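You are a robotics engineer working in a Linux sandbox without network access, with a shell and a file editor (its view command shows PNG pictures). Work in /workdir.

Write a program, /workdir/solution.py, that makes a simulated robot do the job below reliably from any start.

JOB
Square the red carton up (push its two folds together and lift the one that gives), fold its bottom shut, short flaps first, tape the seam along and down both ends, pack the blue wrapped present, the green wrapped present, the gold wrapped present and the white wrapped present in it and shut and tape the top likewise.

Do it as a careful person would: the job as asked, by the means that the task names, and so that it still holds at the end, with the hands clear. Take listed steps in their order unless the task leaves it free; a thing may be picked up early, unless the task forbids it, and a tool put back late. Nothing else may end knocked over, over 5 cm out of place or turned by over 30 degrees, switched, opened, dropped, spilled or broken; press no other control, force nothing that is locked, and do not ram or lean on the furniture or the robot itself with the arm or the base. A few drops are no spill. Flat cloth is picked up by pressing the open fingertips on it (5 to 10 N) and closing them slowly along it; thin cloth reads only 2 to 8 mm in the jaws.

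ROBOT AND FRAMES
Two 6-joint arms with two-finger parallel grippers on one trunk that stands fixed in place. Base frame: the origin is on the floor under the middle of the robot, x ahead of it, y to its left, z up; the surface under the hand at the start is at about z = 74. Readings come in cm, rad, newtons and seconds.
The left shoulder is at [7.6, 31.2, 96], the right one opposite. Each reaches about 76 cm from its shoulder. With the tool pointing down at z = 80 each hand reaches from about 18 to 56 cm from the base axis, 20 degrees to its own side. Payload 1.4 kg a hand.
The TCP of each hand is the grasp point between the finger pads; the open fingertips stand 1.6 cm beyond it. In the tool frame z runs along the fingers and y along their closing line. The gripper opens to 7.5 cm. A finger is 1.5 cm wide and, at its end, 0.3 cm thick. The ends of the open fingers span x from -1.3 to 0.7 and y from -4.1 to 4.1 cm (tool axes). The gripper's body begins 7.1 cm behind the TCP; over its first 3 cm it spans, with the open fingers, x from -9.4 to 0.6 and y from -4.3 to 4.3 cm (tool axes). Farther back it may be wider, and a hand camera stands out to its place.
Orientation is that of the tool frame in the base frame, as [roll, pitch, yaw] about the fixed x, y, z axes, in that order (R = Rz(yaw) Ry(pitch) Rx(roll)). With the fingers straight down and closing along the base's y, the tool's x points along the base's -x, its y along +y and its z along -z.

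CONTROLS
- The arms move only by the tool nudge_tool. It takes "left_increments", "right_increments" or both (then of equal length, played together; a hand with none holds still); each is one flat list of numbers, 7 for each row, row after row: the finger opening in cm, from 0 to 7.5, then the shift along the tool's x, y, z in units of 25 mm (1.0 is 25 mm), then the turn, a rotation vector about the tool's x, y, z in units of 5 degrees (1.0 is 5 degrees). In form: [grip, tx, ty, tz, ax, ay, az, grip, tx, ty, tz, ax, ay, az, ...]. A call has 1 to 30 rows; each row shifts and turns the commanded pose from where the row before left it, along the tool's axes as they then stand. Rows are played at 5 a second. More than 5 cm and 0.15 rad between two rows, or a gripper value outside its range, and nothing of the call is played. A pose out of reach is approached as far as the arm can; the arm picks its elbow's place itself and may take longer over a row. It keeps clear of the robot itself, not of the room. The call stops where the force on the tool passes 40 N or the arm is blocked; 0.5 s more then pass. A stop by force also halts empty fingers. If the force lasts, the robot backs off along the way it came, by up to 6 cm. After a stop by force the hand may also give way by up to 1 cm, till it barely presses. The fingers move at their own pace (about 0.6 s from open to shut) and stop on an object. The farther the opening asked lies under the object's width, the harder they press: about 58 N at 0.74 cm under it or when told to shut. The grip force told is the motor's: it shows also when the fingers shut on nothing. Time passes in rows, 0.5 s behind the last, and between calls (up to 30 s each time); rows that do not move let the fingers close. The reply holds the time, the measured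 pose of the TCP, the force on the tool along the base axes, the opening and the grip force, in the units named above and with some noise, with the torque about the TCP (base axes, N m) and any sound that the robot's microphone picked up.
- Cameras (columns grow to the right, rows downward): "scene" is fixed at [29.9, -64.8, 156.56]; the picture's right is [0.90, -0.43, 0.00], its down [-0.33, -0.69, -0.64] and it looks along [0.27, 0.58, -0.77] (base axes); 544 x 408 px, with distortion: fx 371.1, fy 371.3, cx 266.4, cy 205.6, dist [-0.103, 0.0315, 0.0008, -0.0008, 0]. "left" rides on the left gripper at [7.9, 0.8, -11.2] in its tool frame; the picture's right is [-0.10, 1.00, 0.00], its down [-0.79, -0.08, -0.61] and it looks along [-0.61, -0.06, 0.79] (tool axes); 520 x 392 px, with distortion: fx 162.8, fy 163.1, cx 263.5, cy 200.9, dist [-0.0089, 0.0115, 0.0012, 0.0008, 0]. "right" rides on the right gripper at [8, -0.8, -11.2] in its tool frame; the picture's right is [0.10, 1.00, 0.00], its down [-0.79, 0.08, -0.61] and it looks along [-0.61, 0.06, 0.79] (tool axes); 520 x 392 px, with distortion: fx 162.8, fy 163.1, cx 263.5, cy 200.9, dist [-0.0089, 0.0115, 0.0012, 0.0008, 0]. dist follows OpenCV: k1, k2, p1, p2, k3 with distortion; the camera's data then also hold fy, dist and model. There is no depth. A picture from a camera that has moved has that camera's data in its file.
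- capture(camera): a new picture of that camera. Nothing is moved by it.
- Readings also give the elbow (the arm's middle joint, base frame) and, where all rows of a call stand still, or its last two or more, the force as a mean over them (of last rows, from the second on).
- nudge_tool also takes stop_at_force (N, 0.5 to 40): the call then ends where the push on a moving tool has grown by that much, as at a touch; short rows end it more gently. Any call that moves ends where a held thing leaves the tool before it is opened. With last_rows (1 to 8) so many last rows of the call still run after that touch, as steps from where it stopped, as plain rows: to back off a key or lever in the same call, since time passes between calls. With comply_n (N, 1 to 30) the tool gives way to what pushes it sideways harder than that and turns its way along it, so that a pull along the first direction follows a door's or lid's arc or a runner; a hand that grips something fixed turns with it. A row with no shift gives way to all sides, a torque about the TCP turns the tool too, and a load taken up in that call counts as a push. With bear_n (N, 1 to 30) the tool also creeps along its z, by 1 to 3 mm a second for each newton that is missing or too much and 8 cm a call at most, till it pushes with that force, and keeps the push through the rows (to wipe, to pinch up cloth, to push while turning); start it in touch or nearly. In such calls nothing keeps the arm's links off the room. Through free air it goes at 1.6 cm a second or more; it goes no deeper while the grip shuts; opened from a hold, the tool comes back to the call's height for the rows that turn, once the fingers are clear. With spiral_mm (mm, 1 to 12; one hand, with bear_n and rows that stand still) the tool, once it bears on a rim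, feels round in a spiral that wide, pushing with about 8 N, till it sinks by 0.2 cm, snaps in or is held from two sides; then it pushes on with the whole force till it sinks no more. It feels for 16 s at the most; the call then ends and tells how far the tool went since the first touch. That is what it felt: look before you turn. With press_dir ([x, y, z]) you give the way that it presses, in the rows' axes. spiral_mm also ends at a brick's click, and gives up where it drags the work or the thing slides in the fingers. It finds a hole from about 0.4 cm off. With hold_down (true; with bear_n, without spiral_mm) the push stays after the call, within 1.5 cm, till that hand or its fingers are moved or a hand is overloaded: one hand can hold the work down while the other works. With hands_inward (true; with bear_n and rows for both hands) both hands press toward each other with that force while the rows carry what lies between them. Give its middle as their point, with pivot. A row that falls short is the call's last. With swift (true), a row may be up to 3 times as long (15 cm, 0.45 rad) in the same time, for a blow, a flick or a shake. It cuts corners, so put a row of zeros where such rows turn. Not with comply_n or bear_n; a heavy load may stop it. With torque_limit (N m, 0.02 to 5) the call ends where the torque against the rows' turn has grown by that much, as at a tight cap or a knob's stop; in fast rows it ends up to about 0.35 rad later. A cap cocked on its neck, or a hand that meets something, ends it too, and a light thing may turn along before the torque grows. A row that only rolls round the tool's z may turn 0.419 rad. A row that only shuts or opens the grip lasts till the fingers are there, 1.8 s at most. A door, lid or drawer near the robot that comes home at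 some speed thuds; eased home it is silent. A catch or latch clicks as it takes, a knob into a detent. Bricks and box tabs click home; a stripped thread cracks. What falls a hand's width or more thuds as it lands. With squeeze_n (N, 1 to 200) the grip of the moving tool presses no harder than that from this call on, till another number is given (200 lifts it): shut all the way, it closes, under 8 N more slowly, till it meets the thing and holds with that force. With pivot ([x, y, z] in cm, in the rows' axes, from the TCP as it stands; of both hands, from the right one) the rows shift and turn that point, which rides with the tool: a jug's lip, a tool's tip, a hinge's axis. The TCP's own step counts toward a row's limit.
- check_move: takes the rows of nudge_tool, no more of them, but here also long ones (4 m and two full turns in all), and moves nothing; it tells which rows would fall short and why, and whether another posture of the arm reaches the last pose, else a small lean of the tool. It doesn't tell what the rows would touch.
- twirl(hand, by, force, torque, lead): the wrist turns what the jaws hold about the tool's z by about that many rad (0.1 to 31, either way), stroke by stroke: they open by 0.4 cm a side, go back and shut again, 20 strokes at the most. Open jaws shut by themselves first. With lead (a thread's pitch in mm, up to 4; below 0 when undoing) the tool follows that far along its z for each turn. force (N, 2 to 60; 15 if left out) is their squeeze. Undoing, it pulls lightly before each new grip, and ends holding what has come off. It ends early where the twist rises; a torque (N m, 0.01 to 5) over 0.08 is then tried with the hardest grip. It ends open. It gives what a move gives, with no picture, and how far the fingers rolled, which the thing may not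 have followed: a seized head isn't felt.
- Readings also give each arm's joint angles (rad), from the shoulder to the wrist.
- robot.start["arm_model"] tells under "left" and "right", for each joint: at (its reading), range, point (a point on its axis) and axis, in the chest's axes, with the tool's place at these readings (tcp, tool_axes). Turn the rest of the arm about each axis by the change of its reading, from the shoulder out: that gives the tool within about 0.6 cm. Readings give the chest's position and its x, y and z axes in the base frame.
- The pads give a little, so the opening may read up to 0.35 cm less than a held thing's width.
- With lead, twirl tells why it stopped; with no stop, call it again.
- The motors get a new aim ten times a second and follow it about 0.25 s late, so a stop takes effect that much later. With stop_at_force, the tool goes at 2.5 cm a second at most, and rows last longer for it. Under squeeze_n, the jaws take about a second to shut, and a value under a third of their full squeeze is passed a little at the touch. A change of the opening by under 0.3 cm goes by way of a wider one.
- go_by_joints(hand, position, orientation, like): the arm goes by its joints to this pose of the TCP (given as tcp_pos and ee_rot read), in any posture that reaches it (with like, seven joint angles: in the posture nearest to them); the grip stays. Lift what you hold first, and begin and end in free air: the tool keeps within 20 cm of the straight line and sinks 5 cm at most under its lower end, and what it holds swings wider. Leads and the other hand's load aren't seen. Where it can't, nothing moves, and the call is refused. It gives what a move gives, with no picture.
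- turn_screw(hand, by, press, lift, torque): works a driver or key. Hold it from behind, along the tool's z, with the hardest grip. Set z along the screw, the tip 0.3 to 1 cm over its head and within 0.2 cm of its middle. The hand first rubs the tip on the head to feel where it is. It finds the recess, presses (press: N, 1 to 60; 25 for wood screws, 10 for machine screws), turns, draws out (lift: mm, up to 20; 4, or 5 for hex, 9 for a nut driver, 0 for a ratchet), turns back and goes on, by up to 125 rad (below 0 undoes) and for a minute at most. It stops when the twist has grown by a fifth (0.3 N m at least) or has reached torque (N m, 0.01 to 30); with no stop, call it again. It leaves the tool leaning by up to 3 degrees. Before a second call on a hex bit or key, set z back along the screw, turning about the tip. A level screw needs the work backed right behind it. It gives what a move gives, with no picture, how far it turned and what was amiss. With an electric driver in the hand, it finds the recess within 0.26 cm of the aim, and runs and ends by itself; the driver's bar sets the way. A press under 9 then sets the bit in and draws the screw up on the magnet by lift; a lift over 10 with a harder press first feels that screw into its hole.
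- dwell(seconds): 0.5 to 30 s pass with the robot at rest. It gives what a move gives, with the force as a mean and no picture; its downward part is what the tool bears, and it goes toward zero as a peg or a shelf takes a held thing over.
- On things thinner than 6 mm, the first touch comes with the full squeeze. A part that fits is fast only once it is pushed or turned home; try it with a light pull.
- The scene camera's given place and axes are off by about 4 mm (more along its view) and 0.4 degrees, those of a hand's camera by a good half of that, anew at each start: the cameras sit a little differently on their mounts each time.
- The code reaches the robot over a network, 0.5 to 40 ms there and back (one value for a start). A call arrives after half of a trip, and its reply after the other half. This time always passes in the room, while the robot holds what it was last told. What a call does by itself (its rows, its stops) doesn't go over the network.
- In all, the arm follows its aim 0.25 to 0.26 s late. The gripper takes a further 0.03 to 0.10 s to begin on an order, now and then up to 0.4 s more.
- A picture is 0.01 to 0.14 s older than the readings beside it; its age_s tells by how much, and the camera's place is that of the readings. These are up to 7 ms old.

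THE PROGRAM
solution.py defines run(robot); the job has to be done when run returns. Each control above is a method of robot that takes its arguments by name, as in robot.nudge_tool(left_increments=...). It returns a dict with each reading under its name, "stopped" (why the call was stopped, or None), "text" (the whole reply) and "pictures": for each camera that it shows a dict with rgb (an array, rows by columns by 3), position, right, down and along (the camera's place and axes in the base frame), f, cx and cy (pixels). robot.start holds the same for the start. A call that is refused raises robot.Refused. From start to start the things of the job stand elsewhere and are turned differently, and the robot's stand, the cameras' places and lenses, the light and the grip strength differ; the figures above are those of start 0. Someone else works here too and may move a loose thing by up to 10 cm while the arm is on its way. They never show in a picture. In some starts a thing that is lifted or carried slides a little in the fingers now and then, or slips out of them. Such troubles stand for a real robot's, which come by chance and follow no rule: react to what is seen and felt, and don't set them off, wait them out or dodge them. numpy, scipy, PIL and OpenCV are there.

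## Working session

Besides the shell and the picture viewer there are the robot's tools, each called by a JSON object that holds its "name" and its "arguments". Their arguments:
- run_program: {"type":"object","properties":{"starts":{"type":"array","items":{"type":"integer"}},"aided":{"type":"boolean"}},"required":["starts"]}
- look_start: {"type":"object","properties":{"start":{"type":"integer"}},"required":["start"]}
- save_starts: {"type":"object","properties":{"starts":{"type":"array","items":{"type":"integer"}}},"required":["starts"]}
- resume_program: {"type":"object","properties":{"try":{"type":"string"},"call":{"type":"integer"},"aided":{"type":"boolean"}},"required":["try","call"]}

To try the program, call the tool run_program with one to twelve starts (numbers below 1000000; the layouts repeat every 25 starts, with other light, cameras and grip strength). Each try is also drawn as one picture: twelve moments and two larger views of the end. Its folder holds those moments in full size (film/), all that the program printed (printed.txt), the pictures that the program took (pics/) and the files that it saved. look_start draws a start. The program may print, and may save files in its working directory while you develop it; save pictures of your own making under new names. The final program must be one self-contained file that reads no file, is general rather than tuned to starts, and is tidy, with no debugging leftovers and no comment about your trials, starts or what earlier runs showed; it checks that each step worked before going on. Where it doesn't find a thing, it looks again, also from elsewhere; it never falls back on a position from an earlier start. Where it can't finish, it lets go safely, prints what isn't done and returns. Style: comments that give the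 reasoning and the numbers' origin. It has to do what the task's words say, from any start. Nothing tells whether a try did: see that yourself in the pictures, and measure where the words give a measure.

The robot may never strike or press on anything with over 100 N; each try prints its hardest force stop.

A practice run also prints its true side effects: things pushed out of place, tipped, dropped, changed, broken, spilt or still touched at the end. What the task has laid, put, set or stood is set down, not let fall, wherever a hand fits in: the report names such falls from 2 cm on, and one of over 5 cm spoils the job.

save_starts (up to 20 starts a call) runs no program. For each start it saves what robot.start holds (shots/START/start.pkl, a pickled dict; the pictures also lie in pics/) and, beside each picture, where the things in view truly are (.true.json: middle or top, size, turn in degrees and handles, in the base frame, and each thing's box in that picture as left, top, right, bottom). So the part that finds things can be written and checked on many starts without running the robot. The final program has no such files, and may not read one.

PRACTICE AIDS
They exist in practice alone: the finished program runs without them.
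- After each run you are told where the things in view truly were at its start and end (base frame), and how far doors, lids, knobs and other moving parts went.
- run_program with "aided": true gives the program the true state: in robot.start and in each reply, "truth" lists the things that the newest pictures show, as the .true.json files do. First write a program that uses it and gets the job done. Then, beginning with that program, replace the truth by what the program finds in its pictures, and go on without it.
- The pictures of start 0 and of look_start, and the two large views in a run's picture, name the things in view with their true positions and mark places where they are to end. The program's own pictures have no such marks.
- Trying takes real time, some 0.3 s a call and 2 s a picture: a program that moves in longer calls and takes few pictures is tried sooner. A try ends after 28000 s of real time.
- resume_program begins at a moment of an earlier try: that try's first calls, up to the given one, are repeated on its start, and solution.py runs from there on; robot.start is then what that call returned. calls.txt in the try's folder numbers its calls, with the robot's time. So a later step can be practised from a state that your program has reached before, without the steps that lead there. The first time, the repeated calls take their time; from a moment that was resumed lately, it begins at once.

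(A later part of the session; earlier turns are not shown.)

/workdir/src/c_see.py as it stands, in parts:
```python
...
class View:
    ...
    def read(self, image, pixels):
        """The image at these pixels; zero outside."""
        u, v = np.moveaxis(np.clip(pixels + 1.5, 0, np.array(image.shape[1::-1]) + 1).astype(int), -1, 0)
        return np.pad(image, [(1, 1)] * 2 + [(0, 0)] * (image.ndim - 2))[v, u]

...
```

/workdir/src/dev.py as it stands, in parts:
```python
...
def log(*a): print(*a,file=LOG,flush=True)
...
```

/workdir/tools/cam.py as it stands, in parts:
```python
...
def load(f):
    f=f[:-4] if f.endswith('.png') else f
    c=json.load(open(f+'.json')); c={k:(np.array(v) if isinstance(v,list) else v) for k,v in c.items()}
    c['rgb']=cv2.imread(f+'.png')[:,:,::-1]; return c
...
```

```bash
cd /workdir && grep -n "" runs/066_start124/log.txt | sed -n '/== tape /,$p' | cut -c1-200 | sed -n '40,110p'; ls runs/066_start124 runs/066_start124/film
```

```text
150:224 aim 9.0 1.1 g74 at 8.5,-0.2,1.1 F -0.1,1.0,-6.9 T h-0.0 c-0.2 C 0.8,0.2,0.0
151:225 aim 7.5 1.1 g74 at 7.3,-0.0,1.1 F -0.3,0.4,-6.3 T h0.1 c-0.0 C 0.8,0.2,0.0
152:   !! 226 ['heard: rip']
153:226 aim 6.0 1.1 g74 at 5.7,0.0,1.1 F -0.3,0.8,-6.6 T h0.1 c-0.0 C 0.8,0.2,0.0
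154:   pick hold_aside left 0.92 [ -5. -80.  46.]
155:   !! 231 ['heard: rip']
156:231 aim 3.5 1.1 g66 at 3.1,0.2,1.1 F 0.1,0.4,-6.7 T h0.2 c0.1 C 0.7,0.2,0.0
157:   !! 232 ['heard: rip']
158:232 aim 1.0 1.1 g62 at 0.6,0.1,1.1 F 0.1,0.8,-6.9 T h0.1 c0.0 C 0.7,0.2,0.0
159:   !! 233 ['heard: rip']
160:233 aim -1.5 1.1 g57 at -1.7,0.1,1.1 F -0.4,-0.5,-5.5 T h0.2 c0.1 C 0.7,0.2,0.0
161:   !! 234 ['heard: rip']
162:234 aim -4.0 1.1 g53 at -4.5,0.1,1.0 F 0.5,0.8,-6.7 T h0.1 c-0.0 C 0.7,0.2,0.0
163:   !! 235 ['heard: rip']
164:235 aim -6.5 1.0 g48 at -6.8,0.0,1.0 F -0.3,-0.1,-5.8 T h0.0 c-0.1 C 0.7,0.2,0.0
165:   !! 236 ['heard: rip']
166:236 aim -9.0 1.0 g44 at -9.3,-0.0,1.1 F 0.8,1.5,-7.1 T h-0.0 c-0.0 C 0.7,0.2,0.0
167:237 aim -9.8 1.1 g42 at -9.7,-0.0,1.2 F -0.5,-0.8,-1.9 T h0.1 c-0.1 C 0.7,0.2,0.0
168:238 aim -10.3 1.1 g42 at -10.1,-0.0,1.2 F -0.6,-0.9,-2.2 T h0.0 c-0.0 C 0.7,0.2,0.0
169:239 aim -10.8 1.1 g42 at -10.6,-0.0,1.2 F -1.0,-1.4,-2.0 T h0.0 c-0.0 C 0.7,0.2,0.0
170:240 aim -11.3 1.1 g42 at -11.1,0.0,1.2 F -0.6,-1.0,-2.7 T h0.0 c0.0 C 0.7,0.2,0.0
171:241 aim -11.8 1.1 g42 at -12.4,0.1,0.3 F 0.2,-0.9,-1.4 T h0.2 c0.2 C 0.7,0.2,0.0
172:242 aim -12.3 1.1 g42 at -12.9,-0.3,-0.3 F 0.3,-0.7,-0.3 T h-0.1 c-0.1 C 0.7,0.2,0.0
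173:243 aim -12.6 -1.7 g42 at -12.4,-0.3,-1.7 F 2.3,1.0,-0.1 T h0.2 c0.1 C 0.7,0.2,0.0
174:   !! 245 ['heard: rip']
175:245 aim -12.4 -1.9 g42 at -12.2,-0.3,-2.0 F 5.3,2.4,-1.8 T h0.2 c0.1 C 0.7,0.2,0.0
176:246 aim -12.4 -1.9 g42 at -12.1,-0.2,-2.2 F 6.4,1.8,-1.3 T h0.4 c0.3 C 0.7,0.2,0.0
177:247 aim -12.4 -2.8 g42 at -12.1,0.0,-3.0 F 6.1,1.2,-0.9 T h0.6 c0.5 C 0.7,0.2,0.0
178:248 aim -12.4 -3.7 g42 at -12.2,0.1,-3.9 F 6.1,1.3,-0.9 T h0.6 c0.5 C 0.7,0.2,0.0
179:   !! 249 ['heard: rip']
180:249 aim -12.4 -4.6 g42 at -12.2,0.1,-4.8 F 6.1,1.1,-1.0 T h0.6 c0.5 C 0.7,0.2,0.0
181:250 aim -12.4 -5.4 g42 at -12.3,0.1,-5.6 F 6.2,1.2,-1.1 T h0.6 c0.5 C 0.7,0.2,0.0
182:251 aim -12.4 -5.4 g46 at -12.2,0.3,-5.4 F 3.2,0.1,-1.0 T h0.5 c0.5 C 0.7,0.2,0.0
183:   !! 252 ['heard: snap']
184:252 aim -12.4 -5.4 g50 at -12.3,0.2,-5.3 F 2.8,-0.2,-0.8 T h0.3 c0.3 C 0.7,0.2,0.0
185:253 aim -15.4 -5.0 g50 at -15.7,0.2,-5.1 F -0.0,-0.8,0.4 T h0.2 c0.1 C 0.7,0.2,0.1
186:254 aim -16.4 5.0 g50 at -16.7,0.2,5.0 F -0.4,-1.7,0.9 T h-0.1 c0.0 C 0.7,0.2,0.1
187:   !! 257 ['heard: thud']
188:   !! 258 ['stopped in row 4 (right hand): the held thing left the tool; the commanded pose is now the measured one']
189:258 RETRY the gun has slipped from the hand ['tape1887', 'lay_gun1707', 'set_down988', 'travel409', 'play309'] T 40.9,-12.8,87.1/145 r92 bb90 fb90 lb90 rb90
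190:266 see 40.3,-12.6,87.1/-35 r92 f90,90,90,90 q0.70 l -0.8,1.0,-0.8,-0.8,3.7,2.8 r -0.5,0.3,-0.8,2.1,2.4,1.2 T 40.9,-12.8,87.1/145 r92 bb90 fb90 lb90 rb90 3s
191:   pick hover right 1.00 [66.]
192:   find gun 45.4,-11.0,39.5 0.06
193:   find gun 31.9,-14.5,-7.8 0.00
194:   pick hover right 1.00 [66.]
195:   find gun 39.2,-11.3,104.9 0.04
196:   find gun 27.4,-79.0,-145.3 0.00
197:   pick hover right 1.00 [66.]
198:   find gun 28.4,-15.0,-108.3 0.00
199:   find gun 49.6,-51.0,100.2 0.23
200:   pick hover right 1.00 [66.]
201:   find gun 49.9,-51.1,-84.7 0.25
202:   find gun 31.4,-77.0,132.2 0.00
203:   pick hover left -9.35 [26.]
204:   find gun 55.4,-21.0,-82.3 0.00
205:   find gun 28.6,-19.4,-37.0 0.02
206:   pick hover left -5.38 [26.]
207:   find gun 55.4,-23.0,160.7 0.00
208:   find gun 40.9,-12.2,-102.7 0.02
209:   pick hover left -14.20 [26.]
210:   find gun 55.4,-23.0,160.7 0.00
211:   find gun 41.8,-12.3,-105.1 0.02
212:   pick hover left -1.57 [26.]
213:   find gun 55.4,-23.0,160.7 0.00
214:   find gun 42.2,-12.2,-106.9 0.03
215:288 RETRY the gun is not to be found ['track_down2245'] T 40.9,-12.8,87.1/145 r92 bb90 fb90 lb90
216:296 see 40.3,-12.5,87.0/-35 r92 f90,90,90,90 q0.70 l -0.8,1.0,-0.7,-0.8,3.7,2.7 r -0.4,0.3,-0.7,2.2,2.3,1.1 T 40.9,-12.8,87.1/145 r92 bb90 fb90 lb90 rb90 
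217:   pick hover right 1.00 [66.]
218:   find gun 45.2,-11.0,39.2 0.06
219:   find gun 42.7,-12.2,-108.4 0.02
220:   pick hover right 1.00 [66.]
runs/066_start124:
calls.txt
film
film.png
log.txt
marks.pkl
pics
printed.txt
rec.pkl
solution.py

runs/066_start124/film:
00_0s.png
01_135s.png
02_447s.png
03_526s.png
04_562s.png
05_592s.png
06_608s.png
07_640s.png
08_652s.png
09_666s.png
10_676s.png
11_678s.png
```

```bash
cd /workdir && cat tools/caps.py; python3 tools/caps.py 066_start124 | tail -40 | head -20; python3 - <<'E'
import pickle
R=pickle.load(open('runs/066_start124/rec.pkl','rb'))
for r in R:
    if 254<=r['n']<=270:
        print(r['n'],r['what'],r['right_tcp_pos'],r['right_finger_gap'],[ {k:t[k] for k in t if k in('centre','yaw','tilt','handles','size')} for t in r.get('truth',[]) if t['name']=='blue tape gun'])
print([t for t in R[0]['truth'] if t['name']=='blue tape gun'])
E
```

```text
#!/usr/bin/env python3
"""caps.py run n... : the raw pictures of these captures (n:crop as n:x0,y0,x1,y1); without n lists the captures"""
import sys; sys.path.insert(0,'/workdir/tools')
from vis import *
def capfile(run,n):
    R=recs(run); d=glob.glob('/workdir/runs/%s*'%run)[0]; caps=[k for k in sorted(R) if R[k]['what']=='capture']; fs=sorted(glob.glob(d+'/pics/*.png')); fs=fs[len(fs)-len(caps):]
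    return fs[caps.index(n)]
if __name__=='__main__':
    ims=[]; run=None
    for a in sys.argv[1:]:
        if 'start' in a or (len(a)==3 and a[0]=='0'): run=a; continue
        n,*c=a.split(':'); im=cv2.imread(capfile(run,int(n)))
        if c: x0,y0,x1,y1=map(int,c[0].split(',')); im=cv2.resize(im[y0:y1,x0:x1],(520,int(520*(y1-y0)/(x1-x0))),interpolation=cv2.INTER_CUBIC)
        ims.append(im)
    if ims: mont(ims,int(os.environ.get('C',min(3,len(ims)))),float(os.environ.get('S',1)))
    else: R=recs(run); print(' '.join('%d%s'%(k,R[k]['kw']['camera'][0]) for k in sorted(R) if R[k]['what']=='capture'))
3s 4l 5r 7s 8r 10s 11l 14r 27l 40l 56s 57l 58r 61s 62l 63r 66s 67l 68r 84s 85l 90s 91l 92r 95s 96l 97r 103s 104l 105r 108s 109l 110r 117s 118l 119r 122s 123l 124r 138s 139l 140r 158s 159l 160r 170s 171l 172r 174r 186r 191r 195r 197s 198l 204s 205l 264s 265l 266r 269r 270s 272r 273s 275r 276s 278r 279s 281l 282s 283l 284s 285l 286s 287l 288s 294s 295l 296r 299r 300s 302r 303s 305r 306s 308r 309s 311l 312s 313l 314s 315l 316s 317l 318s 324s 325l 326r 329r 330s 332r 333s 335r 336s 338r 339s 341l 342s 343l 344s 345l 346s 347l 348s 354s 355l 356r 359r 360s 362r 363s 365r 366s 368r 369s 371l 372s 373l 374s 375l 376s 377l 378s 384s 385l 386r 389r 390s 392r 393s 395r 396s 398r 399s 401l 402s 403l 404s 405l 406s 407l 408s 414s 415l 416r 419r 420s 422r 423s 425r 426s 428r 429s 431l 432s 433l 434s 435l 436s 437l 438s 439s
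254 nudge_tool [18.63, 2.49, 115.2] 2.17 [{'centre': [23.0, -0.5, 111.2], 'size': [30.7, 12.5, 5.8], 'yaw': -34.0, 'tilt': 91, 'handles': [[16.9, 3.6, 117.3]]}]
255 nudge_tool [18.63, 2.49, 115.19] 2.17 [{'centre': [23.0, -0.5, 111.2], 'size': [30.7, 12.5, 5.8], 'yaw': -34.0, 'tilt': 91, 'handles': [[16.9, 3.6, 117.3]]}]
256 nudge_tool [18.63, 2.5, 115.2] 2.17 [{'centre': [23.0, -0.5, 111.2], 'size': [30.7, 12.5, 5.8], 'yaw': -34.0, 'tilt': 91, 'handles': [[16.9, 3.7, 117.3]]}]
257 nudge_tool [56.6, -38.27, 102.17] 2.55 [{'centre': [58.4, -37.0, 82.2], 'size': [30.7, 12.5, 5.8], 'yaw': 84.0, 'tilt': 88, 'handles': [[57.5, -46.5, 82.3]]}]
258 nudge_tool [56.71, -41.78, 101.31] 0.0 [{'centre': [50.4, -40.3, 76.8], 'size': [30.7, 12.5, 5.8], 'yaw': 103.0, 'tilt': 178, 'handles': [[50.8, -49.8, 76.5]]}]
259 nudge_tool [56.82, -41.58, 101.47] 2.51 [{'centre': [50.4, -40.4, 76.7], 'size': [30.7, 12.5, 5.8], 'yaw': 103.0, 'tilt': 176, 'handles': [[50.8, -49.9, 76.1]]}]
260 nudge_tool [56.81, -41.58, 101.47] 2.51 [{'centre': [50.4, -40.4, 76.7], 'size': [30.7, 12.5, 5.8], 'yaw': 103.0, 'tilt': 176, 'handles': [[50.8, -49.9, 76.1]]}]
261 nudge_tool [56.54, -41.4, 110.97] 2.51 [{'centre': [50.4, -40.4, 76.7], 'size': [30.7, 12.5, 5.8], 'yaw': 103.0, 'tilt': 176, 'handles': [[50.8, -49.9, 76.1]]}]
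262 nudge_tool [31.84, -38.46, 108.15] 0.0 [{'centre': [50.4, -40.4, 76.7], 'size': [30.7, 12.5, 5.8], 'yaw': 103.0, 'tilt': 176, 'handles': [[50.8, -49.9, 76.1]]}]
263 nudge_tool [31.78, -38.55, 108.12] 0.0 [{'centre': [50.4, -40.4, 76.7], 'size': [30.7, 12.5, 5.8], 'yaw': 103.0, 'tilt': 176, 'handles': [[50.8, -49.9, 76.1]]}]
264 capture [31.78, -38.55, 108.12] 0.0 [{'centre': [50.4, -40.4, 76.7], 'size': [30.7, 12.5, 5.8], 'yaw': 103.0, 'tilt': 176, 'handles': [[50.8, -49.9, 76.1]]}]
265 capture [31.78, -38.55, 108.12] 0.0 [{'centre': [50.4, -40.4, 76.7], 'size': [30.7, 12.5, 5.8], 'yaw': 103.0, 'tilt': 176, 'handles': [[50.8, -49.9, 76.1]]}]
266 capture [31.78, -38.55, 108.12] 0.0 [{'centre': [50.4, -40.4, 76.7], 'size': [30.7, 12.5, 5.8], 'yaw': 103.0, 'tilt': 176, 'handles': [[50.8, -49.9, 76.1]]}]
267 nudge_tool [31.78, -38.54, 108.13] 0.0 [{'centre': [50.4, -40.4, 76.7], 'size': [30.7, 12.5, 5.8], 'yaw': 103.0, 'tilt': 176, 'handles': [[50.8, -49.9, 76.1]]}]
268 nudge_tool [48.99, -42.4, 104.04] 0.0 [{'centre': [50.4, -40.4, 76.7], 'size': [30.7, 12.5, 5.8], 'yaw': 103.0, 'tilt': 176, 'handles': [[50.8, -49.9, 76.1]]}]
269 capture [48.99, -42.4, 104.04] 0.0 [{'centre': [50.4, -40.4, 76.7], 'size': [30.7, 12.5, 5.8], 'yaw': 103.0, 'tilt': 176, 'handles': [[50.8, -49.9, 76.1]]}]
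270 capture [48.99, -42.4, 104.04] 0.0 [{'centre': [50.4, -40.4, 76.7], 'size': [30.7, 12.5, 5.8], 'yaw': 103.0, 'tilt': 176, 'handles': [[50.8, -49.9, 76.1]]}]
[{'name': 'blue tape gun', 'centre': [49.4, -58.9, 76.9], 'size': [30.7, 12.5, 5.8], 'yaw': -17.0, 'tilt': 0, 'foot_top_z': [74.0, 79.8], 'handles': [[39.9, -57.8, 76.9]]}]
```

View /workdir/runs/066_start124/film/11_678s.png

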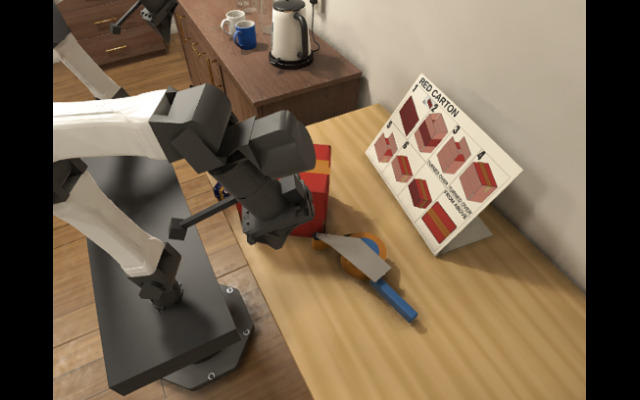

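```bash
cd /workdir && grep -H "slipped from\|has slid" runs/06[0-9]_start*/log.txt runs/05[0-9]_start*/log.txt | cut -c1-200; python3 - <<'E'
import pickle,glob,re
for d in sorted(glob.glob('runs/06[36]_start*')):
    L=open(d+'/log.txt').read()
    R=None
    for m in re.finditer(r'^(\d+) RETRY the gun has slipped',L,re.M):
        R=R or {r['n']:r for r in pickle.load(open(d+'/rec.pkl','rb'))}
        n=int(m.group(1))
        for k in (n-2,n-1,n,n+3):
            r=R[k]; print(d[5:],k,r['right_tcp_pos'],r['right_finger_gap'],[ [t[k] for k in t if k in('centre','yaw','tilt')] for t in r.get('truth',[]) if t['name']=='blue tape gun'])
E
```

```text
runs/063_start113/log.txt:24 RETRY the blue present has slipped from the hand ['clear_table1993', 'move_present1980', 'set_down966', 'travel409', 'play309'] T 47.6,-21.4,74.7/-84 r2 
runs/063_start113/log.txt:330 RETRY the blue present has slipped from the hand ['pack2051', 'travel409', 'play309'] T 41.5,-12.0,79.2/18 r91 lb90
runs/065_start113/log.txt:330 RETRY the blue present has slipped from the hand ['pack2210', 'travel409', 'play309'] T -/- r91 bb90 fb90 lb90
runs/066_start124/log.txt:258 RETRY the gun has slipped from the hand ['tape1887', 'lay_gun1707', 'set_down988', 'travel409', 'play309'] T 40.9,-12.8,87.1/145 r92 bb90 fb90 lb90 rb90
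runs/066_start129/log.txt:142 RETRY the gun has slipped from the hand ['tape1882', 'turn_gun1877', 'lift_gun1684', 'shift279', 'move272', 'move335', 'play309'] T 42.1,-12.6,87.1/146 r90 bb53 fb55 lb88
runs/066_start130/log.txt:25 RETRY the blue present has slipped from the hand ['clear_table2156', 'move_present2146', 'set_down988', 'travel409', 'play309'] T 53.0,-26.5,74.7/13 r2 
runs/066_start131/log.txt:644 RETRY the gun has slipped from the hand ['tape1886', 'run_tape1797', 'travel409', 'play309'] T 44.2,-13.4,79.2/147 r91 bt90 ft90 lt90 rt90
runs/066_start134/log.txt:493 RETRY the gold present has slipped from the hand ['pack2218', 'travel409', 'play309'] T 42.2,-13.0,79.2/-163 r- 
runs/066_start134/log.txt:640 RETRY the gun has slipped from the hand ['tape1885', 'lift_gun1684', 'shift279', 'move272', 'move335', 'play309'] 
066_start124 256 [18.63, 2.5, 115.2] 2.17 [[[23.0, -0.5, 111.2], -34.0, 91]]
066_start124 257 [56.6, -38.27, 102.17] 2.55 [[[58.4, -37.0, 82.2], 84.0, 88]]
066_start124 258 [56.71, -41.78, 101.31] 0.0 [[[50.4, -40.3, 76.8], 103.0, 178]]
066_start124 261 [56.54, -41.4, 110.97] 2.51 [[[50.4, -40.4, 76.7], 103.0, 176]]
066_start129 140 [47.66, -52.66, 77.38] 6.04 [[[51.7, -49.0, 76.9], 15.0, 0]]
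066_start129 141 [47.53, -52.69, 77.18] 2.19 [[[51.7, -49.0, 76.9], 15.0, 0]]
066_start129 142 [48.43, -53.21, 82.61] 0.0 [[[51.6, -50.9, 77.0], 15.0, 2]]
066_start129 145 [48.43, -53.12, 90.98] 2.51 [[[51.4, -51.0, 76.9], 16.0, 0]]
066_start131 642 [45.29, -59.61, 76.95] 2.2 [[[49.0, -55.6, 76.9], 28.0, 0]]
066_start131 643 [45.3, -59.63, 81.32] 2.2 [[[49.0, -55.6, 81.1], 28.0, 0]]
066_start131 644 [51.93, -51.83, 90.39] 0.0 [[[50.8, -55.9, 76.9], 42.0, 0]]
066_start131 647 [51.76, -51.76, 98.45] 2.48 [[[50.8, -55.9, 76.9], 42.0, 0]]
066_start134 638 [43.27, -54.67, 77.03] 2.2 []
066_start134 639 [43.27, -54.67, 77.03] 2.2 []
066_start134 640 [44.55, -54.88, 83.21] 0.0 []
066_start134 643 [44.99, -54.86, 91.64] 2.51 []
```

```bash
cd /workdir && sed -n '/== turn2a/,$p' runs/066_start129/log.txt | cut -c1-230 | head -50; echo; sed -n '1,200p' runs/066_start130/log.txt | grep -v "find \|pick hover" | cut -c1-200 | head -90
```

```text
== turn2a 248 t441
   pick turn_over left 1.00 [40. 30. 24. -1.]
   pick turn_over right 1.00 [90. 24. 24.  1.]
253 see 40.5,-13.0,87.0/-35 r91 f90,90,90,90 q0.71 l -0.3,-0.6,-0.7,2.5,4.4,0.9 r -0.1,0.3,-0.6,0.2,0.9,0.6 T 41.3,-12.5,87.1/146 r91 bb90 fb90 rb90 2s
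260 see 41.3,-11.1,87.0/-10 r91 f90,90,90,90 q0.74 l -0.0,-0.5,-0.6,0.4,5.1,1.3 r -0.1,0.3,-0.0,1.1,0.3,0.2 T 41.9,-10.6,87.1/170 r91 bb90 fb90 rb90 
== turn2 260 t466
   pick turn_over left 1.00 [30. 12. 24.  1.]
   pick turn_over right 1.00 [30. 24. 30. -1.]
267 see 41.0,-11.0,87.0/-10 r91 f90,90,90,90 q0.73 l -0.3,-0.4,-0.5,0.8,5.2,1.0 r 0.3,-0.1,-0.6,0.3,0.7,-0.0 T 41.9,-10.6,87.1/170 r91 bb90 fb90 rb90 
274 see 41.1,-11.0,85.4/-9 r90 f90,90,90,90 q0.76 l -0.7,-0.4,-0.3,3.1,3.9,0.1 r -0.1,0.1,-0.1,1.6,-0.1,0.1 T 41.9,-10.6,85.4/81 r91 bb90 fb90 lb90 
== turn3 274 t496
   pick turn_over left 1.00 [30. 18. 36.  1.]
   pick turn_over right 0.39 [30. 18. 30.  1.]
275 RETRY the right hand cannot reach [ 37. -23.  85.] ['set_upright2276', 'turn_over1367', 'take_up961', 'travel397'] T 41.9,-10.6,85.4/81 r91 bb90 fb90 lb90
284 see 41.1,-11.1,85.4/-9 r90 f90,90,90,90 q0.74 l -0.2,0.1,-0.1,0.1,0.7,3.5 r -0.3,0.3,-0.9,0.9,2.5,1.6 T 41.9,-10.6,85.4/81 r91 bb90 lb90 
   pick turn_over left 1.00 [30. 18. 36.  1.]
   pick turn_over right 0.38 [30. 18. 30.  1.]
286 RETRY the right hand cannot reach [ 37. -23.  85.] ['set_upright2276', 'turn_over1367', 'take_up961', 'travel397'] T 41.9,-10.6,85.4/81 r91 bb90 lb90
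295 see 41.1,-11.0,85.4/-9 r91 f90,90,90,90 q0.76 l -0.2,0.1,-0.1,0.1,0.7,3.5 r -0.3,0.3,-0.9,0.8,2.5,1.5 T 41.9,-10.6,85.4/81 r91 bb90 lb90 
   pick turn_over left 1.00 [30. 18. 36.  1.]
   pick turn_over right 0.41 [30. 18. 30.  1.]
297 RETRY the right hand cannot reach [ 37. -23.  85.] ['set_upright2276', 'turn_over1367', 'take_up961', 'travel397'] T 41.9,-10.6,85.4/81 r91 bb90 lb90
306 see 41.1,-11.0,85.4/-9 r91 f90,90,90,90 q0.76 l -0.2,0.1,-0.1,0.1,0.8,3.5 r -0.3,0.3,-0.9,0.8,2.5,1.5 T 41.9,-10.6,85.4/81 r91 bb90 lb90 
   pick turn_over left 1.00 [30. 18. 36.  1.]
   pick turn_over right 0.38 [30. 18. 30.  1.]
308 RETRY the right hand cannot reach [ 37. -23.  85.] ['set_upright2276', 'turn_over1367', 'take_up961', 'travel397'] T 41.9,-10.6,85.4/81 r91 bb90 lb90
317 see 41.1,-11.0,85.4/-9 r90 f90,90,90,90 q0.74 l -0.2,0.1,-0.1,0.2,0.8,3.4 r -0.3,0.3,-0.9,0.8,2.4,1.5 T 41.9,-10.6,85.4/81 r91 bb90 lb90 
   pick turn_over left 1.00 [30. 18. 36.  1.]
   pick turn_over right 0.41 [30. 18. 30.  1.]
319 RETRY the right hand cannot reach [ 37. -23.  85.] ['set_upright2276', 'turn_over1367', 'take_up961', 'travel397'] T 41.9,-10.6,85.4/81 r91 bb90 lb90
328 see 41.1,-11.0,85.4/-9 r91 f90,90,90,90 q0.76 l -0.2,0.1,-0.0,0.2,0.8,3.5 r -0.3,0.3,-0.9,0.8,2.5,1.5 T 41.9,-10.6,85.4/81 r91 bb90 lb90 
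   pick turn_over left 1.00 [30. 18. 36.  1.]
   pick turn_over right 0.41 [30. 18. 30.  1.]
330 RETRY the right hand cannot reach [ 37. -23.  85.] ['set_upright2276', 'turn_over1367', 'take_up961', 'travel397'] T 41.9,-10.6,85.4/81 r91 bb90 lb90
339 see 41.1,-11.0,85.4/-9 r91 f90,90,90,90 q0.73 l -0.2,0.1,-0.0,0.2,0.8,3.5 r -0.3,0.3,-0.9,0.9,2.5,1.5 T 41.9,-10.6,85.4/81 r91 bb90 lb90 
   pick turn_over left 1.00 [30. 18. 36.  1.]
   pick turn_over right 0.40 [30. 18. 30.  1.]
341 RETRY the right hand cannot reach [ 37. -23.  85.] ['set_upright2276', 'turn_over1367', 'take_up961', 'travel397'] T 41.9,-10.6,85.4/81 r91 bb90 lb90
TROUBLE the right hand cannot reach [ 37. -23.  85.]

== survey 0 t0
5 see 52.0,-26.6,74.6/-167 r2 f0,0,0,0 q0.81 l -0.2,-0.5,0.0,-1.7,1.1,-0.1 r -0.0,0.2,-0.2,0.6,0.7,0.4 T -/13 r2  
5 see 53.0,-26.6,74.6/13 r2 f0,0,0,0 q0.82 l 0.2,-0.5,0.1,-0.9,-0.5,-0.7 r 0.4,0.2,-0.6,0.6,-0.3,0.9 T -/13 r2  
8 see 53.0,-26.6,74.6/13 r2 f0,0,0,0 q0.77 r 0.5,0.2,-0.6,0.6,-0.9,0.5 T -/- r2  
11 see 53.0,-26.7,74.6/13 r2 f0,0,0,0 q0.70 l 0.3,-0.4,-0.0,-0.8,-0.5,-0.7 T -/- r2  3s
== clear 11 t10
   pick hold blue left 1.00 [ 0. 56.]
   pick hold blue left 1.00 [ 0. 56.]
   pick hold blue left 1.00 [ 0. 56.]
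   pick hold blue left 1.00 [ 0. 56.]
22 took blue gap 5.21 37.7,-7.9,3.6 T 37.7,-7.3,75.9/-175 t0 T 53.0,-26.5,74.7/13 r2 
   pick place blue 1.18 1.10 [52.8  7.5 45. ] 7
   !! 24 ['stopped in row 10 (left hand): the held thing left the tool; the commanded pose is now the measured one']
25 RETRY the blue present has slipped from the hand ['clear_table2156', 'move_present2146', 'set_down988', 'travel409', 'play309'] T 53.0,-26.5,74.7/13 r2 
33 see 53.2,-26.5,74.6/13 r2 f0,0,0,0 q0.82 l 0.4,-0.4,0.0,-0.8,-0.6,-0.7 r 0.5,0.1,-0.8,0.8,-0.5,0.5 T -/13 r2  
   pick hold blue left 0.96 [ 0. 60.]
   pick hold blue left 0.96 [ 0. 60.]
44 took blue gap 5.21 46.2,-1.6,23.1 T 44.8,-1.3,77.7/-158 t18 T 53.0,-26.5,74.7/13 r2 
   pick place blue 1.25 1.10 [52.8  7.5 45. ] 7
   pick hold gold right 1.00 [ 0. 56.]
   pick hold gold right 1.00 [ 0. 56.]
57 took gold gap 5.00 52.8,-3.1,90.3 T 52.9,-2.8,75.7/-91 t0 T 53.0,-26.5,74.7/13 r2 
   pick place gold 1.28 1.10 [ 33.3   3.  -45. ] 10
== square 64 t99
73 see 46.1,-24.0,74.6/-29 r2 f0,0,0,0 q0.86 l 0.2,-0.2,-0.2,-0.3,-0.4,-1.0 r 0.3,0.3,-0.3,0.6,-0.9,0.5 T 46.2,-24.1,74.7/-29 r2  
81 see 43.3,-22.9,74.6/-75 r2 f0,0,0,0 q0.83 l 0.2,-0.2,-0.2,-0.6,-0.3,-1.2 r 0.3,0.3,-0.4,0.7,-0.7,0.4 T 43.4,-22.9,74.7/-75 r2  
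89 see 43.5,-21.6,74.6/-88 r2 f0,0,0,0 q0.82 l 0.2,-0.3,-0.2,-0.6,-0.3,-1.2 r 0.2,0.2,-0.4,0.7,-0.7,0.2 T 43.5,-21.7,74.7/-88 r2  
   pick raise_fold left 0.91 [0.   0.15]
   pick raise_fold right 0.91 [-2.    0.15]
94 see 43.4,-21.6,74.6/-88 r2 f0,0,0,0 q0.85 l 0.4,0.0,-0.1,-1.1,-0.9,-0.9 r 0.2,0.2,-0.5,0.4,-0.8,-0.2 T 43.5,-21.7,74.7/-88 r2  
   pick raise_fold left 0.91 [-2.    0.15]
   pick raise_fold right 0.91 [-2.    0.15]
99 see 43.4,-21.6,74.6/-88 r2 f0,0,0,0 q0.83 l 0.5,0.2,-0.2,-1.0,-0.9,-0.8 r 0.2,0.2,-0.5,0.4,-0.9,-0.1 T 43.5,-21.7,74.7/-88 r2  
   !! 114 ['heard: thud, thud, thud, thud']
116 see 39.0,-4.6,76.4/-93 r165 f0,0,0,0 q0.63 l 0.6,0.1,-0.3,-0.6,-1.4,-0.6 T 39.0,-5.6,74.7/-93 r2  
123 see 39.2,-5.4,74.4/-93 r180 f0,0,0,0 q0.82 l 0.6,-0.4,-0.3,-0.8,0.0,-1.0 r 0.2,0.1,-0.7,0.9,-0.0,-0.2 T 39.0,-5.6,74.7/-93 r2  
123 RETRY the carton did not stay square ['square1333'] T 39.0,-5.6,74.7/-93 r2 
131 see 39.3,-5.6,74.7/-93 r182 f0,0,0,0 q0.83 l 0.6,-0.5,-0.2,-1.2,-0.1,-1.0 r 0.4,0.1,-0.6,0.7,-0.6,-0.0 T 39.0,-5.6,74.7/-93 r2  
134 see 39.2,-5.6,74.4/-93 r179 f0,0,0,0 q0.60 r 0.2,0.2,-0.4,0.7,-0.3,-0.2 T 39.0,-5.6,74.7/-93 r2  
140 see 39.8,-5.4,74.9/-95 r4 f0,0,0,0 q0.78 l 0.7,-0.6,0.0,-1.5,-0.5,-1.0 T -/- r2  
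148 see 39.7,-5.0,74.6/-95 r2 f0,0,0,0 q0.84 l 0.7,-0.5,-0.1,-1.1,-0.3,-1.0 r 0.4,0.1,-0.6,0.8,-0.6,0.0 T 39.4,-5.1,74.7/- r2  
148 RETRY the carton did not stay square ['square1333'] T 39.4,-5.1,74.7/- r2 
156 see 39.7,-5.0,74.5/-94 r1 f0,0,0,0 q0.81 l 0.6,-0.5,-0.1,-1.0,-0.2,-0.9 r 0.4,0.1,-0.6,0.7,-0.6,-0.1 T 39.3,-5.0,74.7/-94 r2  
164 see 45.6,-17.2,74.5/-105 r1 f0,0,0,0 q0.87 l 0.4,-0.2,-0.3,-0.4,-0.2,-1.1 r 0.3,0.1,-0.5,0.9,-0.6,0.2 T -/- r2  
172 see 43.5,-21.5,74.5/-95 r1 f0,0,0,0 q0.80 l 0.4,-0.2,-0.3,-0.5,-0.2,-1.1 r 0.3,0.1,-0.5,0.7,-0.5,0.2 T 43.4,-21.4,74.7/-95 r2  
   pick raise_fold left 0.91 [-3.5   0.15]
   pick raise_fold right 0.91 [-2.    0.15]
177 see 43.4,-21.3,74.5/-95 r1 f0,0,0,0 q0.85 l 0.5,0.0,-0.3,-1.2,-1.0,-1.0 r 0.2,0.2,-0.5,0.6,-0.6,-0.3 T 43.4,-21.4,74.7/-95 r2  
   pick raise_fold left 0.81 [-3.5   0.15]
   pick raise_fold right 0.91 [0.   0.15]
182 see 43.4,-21.2,74.5/-95 r1 f0,0,0,0 q0.84 l 0.5,0.0,-0.3,-1.2,-0.9,-1.0 r 0.2,0.1,-0.6,0.6,-0.6,-0.4 T 43.4,-21.4,74.7/-95 r2  
199 see 45.8,-14.5,75.0/-84 r-5 f0,0,0,0 q0.75 l 0.6,-0.1,-0.2,-1.5,-1.0,-0.8 T 45.5,-13.1,74.7/-83 r2  
203 see 45.6,-13.0,74.5/-84 r1 f0,0,0,0 q0.78 l 0.6,-0.1,-0.2,-1.3,-1.0,-0.8 T 45.5,-13.1,74.7/-83 r2  
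207 see 45.6,-12.8,74.6/-84 r2 f0,0,0,0 q0.81 l 0.6,-0.1,-0.2,-1.3,-1.0,-0.8 T 45.5,-13.1,74.7/-83 r2  
215 see 47.2,-19.8,74.5/-88 r1 f0,0,0,0 q0.87 l 0.7,-0.4,-0.1,-0.9,-0.3,-0.9 r 0.3,0.2,-0.6,1.2,-0.5,0.3 T 47.0,-20.0,74.7/-88 r2  
215 RETRY the carton did not stay square ['square1333'] T 47.0,-20.0,74.7/-88 r2 
223 see 47.3,-19.9,74.6/-88 r2 f0,0,0,0 q0.86 l 0.7,-0.5,-0.1,-1.0,-0.3,-1.0 r 0.4,0.1,-0.6,0.9,-0.7,0.2 T 47.0,-20.0,74.7/-88 r2  
231 see 44.1,-23.1,74.6/-93 r2 f0,0,0,0 q0.87 l 0.4,-0.2,-0.3,-0.5,-0.1,-1.0 r 0.3,-0.0,-0.5,0.7,-0.6,0.2 T 44.0,-23.1,74.7/-93 r2  
   pick raise_fold left 0.91 [-2.    0.15]
   pick raise_fold right 0.91 [0.   0.15]
236 see 44.0,-23.1,74.6/-94 r2 f0,0,0,0 q0.85 l 0.5,0.0,-0.3,-1.2,-0.9,-0.9 r 0.2,0.2,-0.6,0.6,-0.6,-0.3 T 44.0,-23.1,74.7/-93 r2  
   pick raise_fold left 0.91 [-2.    0.15]
   pick raise_fold right 0.91 [-2.    0.15]
241 see 44.0,-23.1,74.6/-94 r2 f0,0,0,0 q0.86 l 0.6,0.1,-0.3,-1.2,-1.0,-0.9 r 0.2,0.2,-0.6,0.6,-0.7,-0.3 T 44.0,-23.1,74.7/-93 r2  
258 see 45.1,-11.3,80.0/-93 r135 f0,0,0,0 q0.72 l 0.6,-0.0,-0.1,-1.6,-0.9,-0.8 T 45.0,-11.3,80.0/- r135  2s
265 see 45.9,-19.0,82.3/-92 r92 f0,0,0,0 q0.75 l 0.7,-0.4,-0.0,-0.9,-0.4,-0.8 r 0.4,0.1,-0.5,0.8,-0.8,0.2 T 45.7,-19.2,82.3/-92 r91  
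== turn1 265 t475
   pick turn_over left 1.00 [30. 30. 18.  1.]
   pick turn_over right 0.39 [20. 24. 30. -1.]
271 see 46.0,-19.2,82.3/-93 r91 f0,0,0,0 q0.82 l -0.3,-0.1,0.2,-0.5,-1.0,-1.3 r 0.3,0.2,-0.3,0.4,-0.9,-0.8 T 45.7,-19.2,82.3/-92 r91  
278 see 39.8,-14.1,87.0/-93 r85 f0,0,0,0 q0.82 l 0.4,-0.1,-0.1,-1.5,-1.0,-0.0 r 0.1,0.2,-0.5,0.1,-1.0,-0.6 T 39.5,-14.1,87.1/-92 r84  
== swivel 278 t502
   pick swivel right 1.00 [ 0. 60. -1. -1. -1.]
284 see 40.2,-14.1,87.0/-93 r84 f0,0,0,0 q0.80 l 0.8,-0.4,-0.1,-1.0,-0.5,-0.8 r 0.0,0.3,-0.3,0.8,-0.8,0.3 T 39.5,-14.1,87.1/-92 r84  
293 see 41.0,-17.3,87.0/-36 r85 f0,0,0,0 q0.67 l 0.6,-0.6,-0.1,-1.3,-0.1,-1.6 r 0.3,0.0,-0.0,0.6,-0.5,0.2 T 41.2,-16.6,87.1/146 r85  2s
== shut 293 t528
   pick __init__ right 0.27 [90. 30. 50.]
   pick __init__ left 0.98 [ 0. 20. 60.]
298 see 41.3,-16.9,87.0/-35 r85 f0,0,0,0 q0.85 l 0.1,-0.3,-0.0,0.1,-0.3,-1.2 r 0.1,0.2,-0.2,0.4,-0.3,0.2 T 41.2,-16.6,87.1/146 r85  
      r th 0 got 4 r 6.5 M 27/1
      l th 0 got -2 r 6.5 M 27/16
300 T 41.2,-16.6,87.1/146 r85 
      r th 18 got 26 r 6.1 M 27/17
      l th 18 got 16 r 6.4 M 27/28
301 T 41.0,-16.6,87.1/146 r87 lb14 rb13
      r th 40 got 34 r 5.9 M 23/24
      l th 40 got 39 r 6.3 M 29/26
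302 T 40.9,-16.6,87.2/146 r88 lb24 rb36
      r th 61 got 44 r 5.3 M 26/33
      l th 61 got 59 r 6.1 M 26/33
```

```bash
cd /workdir && cat tools/calls.py; python3 tools/calls.py 066_start130 99 124 | cut -c1-220; python3 tools/caps.py 066_start130 | cut -c1-400
```

```text
import sys; sys.path.insert(0,'/workdir/tools')
from vis import *
run,a,b=sys.argv[1],int(sys.argv[2]),int(sys.argv[3])
R=recs(run)
class B: pass
for n in range(a,b+1):
    if n not in R: continue
    x=R[n]; o=B(); o.robot=B(); o.robot.last=x
    s=[]
    for h in('left','right'):
        p,Q=tpose(x,h); s.append('%s %s g%.1f'%(h[0],f1(p+Q@TIP),x[h+'_finger_gap']))
    print(n,x['what'][:3],'t%.0f'%x['time_s'],*s,state(o))
99 cap t170 l 40.2,-1.2,82.1 g0.0 r 42.4,-42.6,83.1 g0.8 T 43.5,-21.7,74.7/-88 r2 
100 nud t172 l 40.4,-1.4,76.4 g0.0 r 42.4,-42.7,76.9 g0.8 T 43.5,-21.7,74.7/-88 r2 
101 nud t173 l 39.8,-0.9,74.1 g0.0 r 42.4,-42.9,74.7 g0.8 T 43.5,-21.7,74.7/-88 r2 
102 nud t175 l 39.7,-2.1,74.0 g0.0 r 42.7,-41.7,74.8 g0.8 T 43.5,-21.7,74.7/-88 r2 
103 nud t176 l 39.6,-3.2,74.5 g0.0 r 42.5,-40.1,75.5 g0.8 T 43.5,-21.5,74.7/-88 r2 
104 nud t178 l 39.6,-3.1,74.5 g0.0 r 43.1,-39.6,78.5 g0.8 T 43.8,-21.3,76.2/-87 r2 
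105 nud t180 l 39.6,-3.0,74.6 g0.0 r 43.4,-38.9,81.5 g0.8 T 43.9,-20.9,77.7/-86 r2 
106 nud t181 l 39.6,-2.9,74.5 g0.0 r 43.2,-38.4,83.9 g0.8 T 43.8,-20.6,78.8/-86 r2 
107 nud t183 l 39.6,-2.6,74.5 g0.0 r 43.6,-37.1,87.2 g0.8 T 44.0,-19.9,80.5/-86 r2 
108 nud t184 l 39.5,-1.9,74.4 g0.0 r 44.4,-35.1,89.8 g0.9 T 44.5,-18.5,81.8/-84 r2 
109 nud t185 l 39.5,-1.8,74.4 g0.0 r 45.9,-33.7,91.5 g0.9 T 45.2,-17.7,82.8/-81 r2 
110 nud t187 l 39.5,-1.7,74.4 g0.0 r 46.5,-33.6,89.4 g3.1 T 45.5,-18.1,81.4/-80 r2 
111 nud t188 l 39.4,-1.5,74.4 g0.0 r 48.5,-32.6,89.4 g3.1 T 46.5,-17.4,81.6/-77 r2 
112 nud t190 l 38.7,1.7,74.4 g0.0 r 46.2,-30.2,89.2 g3.0 T 45.0,-14.7,81.4/-79 r2 
113 nud t192 l 38.8,8.3,90.3 g0.0 r 42.8,-24.7,89.5 g3.0 T 42.5,-8.4,81.6/-84 r2 
114 nud t196 l 38.8,8.3,90.3 g0.0 r 41.6,-14.8,83.2 g3.0 T 39.0,-5.6,74.7/-93 r2 
115 cap t196 l 38.8,8.3,90.3 g0.0 r 41.6,-14.8,83.2 g3.0 T 39.0,-5.6,74.7/-93 r2 
116 cap t196 l 38.8,8.3,90.3 g0.0 r 41.6,-14.8,83.2 g3.0 T 39.0,-5.6,74.7/-93 r2 
117 dwe t208 l 38.8,8.3,90.4 g0.0 r 41.5,-14.8,83.2 g3.0 T 39.0,-5.6,74.7/-93 r2 
118 nud t214 l 38.8,8.3,90.4 g0.0 r 36.8,-23.4,96.3 g3.0 T 39.0,-5.6,74.7/-93 r2 
119 nud t216 l 38.8,8.3,90.4 g0.0 r 31.8,-37.8,106.6 g0.0 T 39.0,-5.6,74.7/-93 r2 
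120 nud t219 l 31.1,14.3,106.0 g0.0 r 31.8,-37.8,106.7 g0.0 T 39.0,-5.6,74.7/-93 r2 
121 cap t219 l 31.1,14.3,106.0 g0.0 r 31.8,-37.8,106.7 g0.0 T 39.0,-5.6,74.7/-93 r2 
122 cap t219 l 31.1,14.3,106.0 g0.0 r 31.8,-37.8,106.7 g0.0 T 39.0,-5.6,74.7/-93 r2 
123 cap t219 l 31.1,14.3,106.0 g0.0 r 31.8,-37.8,106.7 g0.0 T 39.0,-5.6,74.7/-93 r2 
124 nud t221 l 31.0,14.4,106.0 g2.5 r 31.9,-37.8,107.0 g2.5 T 39.0,-5.6,74.7/-93 r2 
3s 4l 5r 7s 8r 10s 11l 14l 16l 18l 31s 32l 33r 36l 37s 40l 53r 71s 72l 73r 79s 80l 81r 87s 88l 89r 92s 93l 94r 97s 98l 99r 115s 116l 121s 122l 123r 129s 130l 131r 133s 134r 139s 140l 146s 147l 148r 154s 155l 156r 162s 163l 164r 170s 171l 172r 175s 176l 177r 180s 181l 182r 198s 199l 202s 203l 206s 207l 213s 214l 215r 221s 222l 223r 229s 230l 231r 234s 235l 236r 239s 240l 241r 257s 258l 263s 264l 26
```

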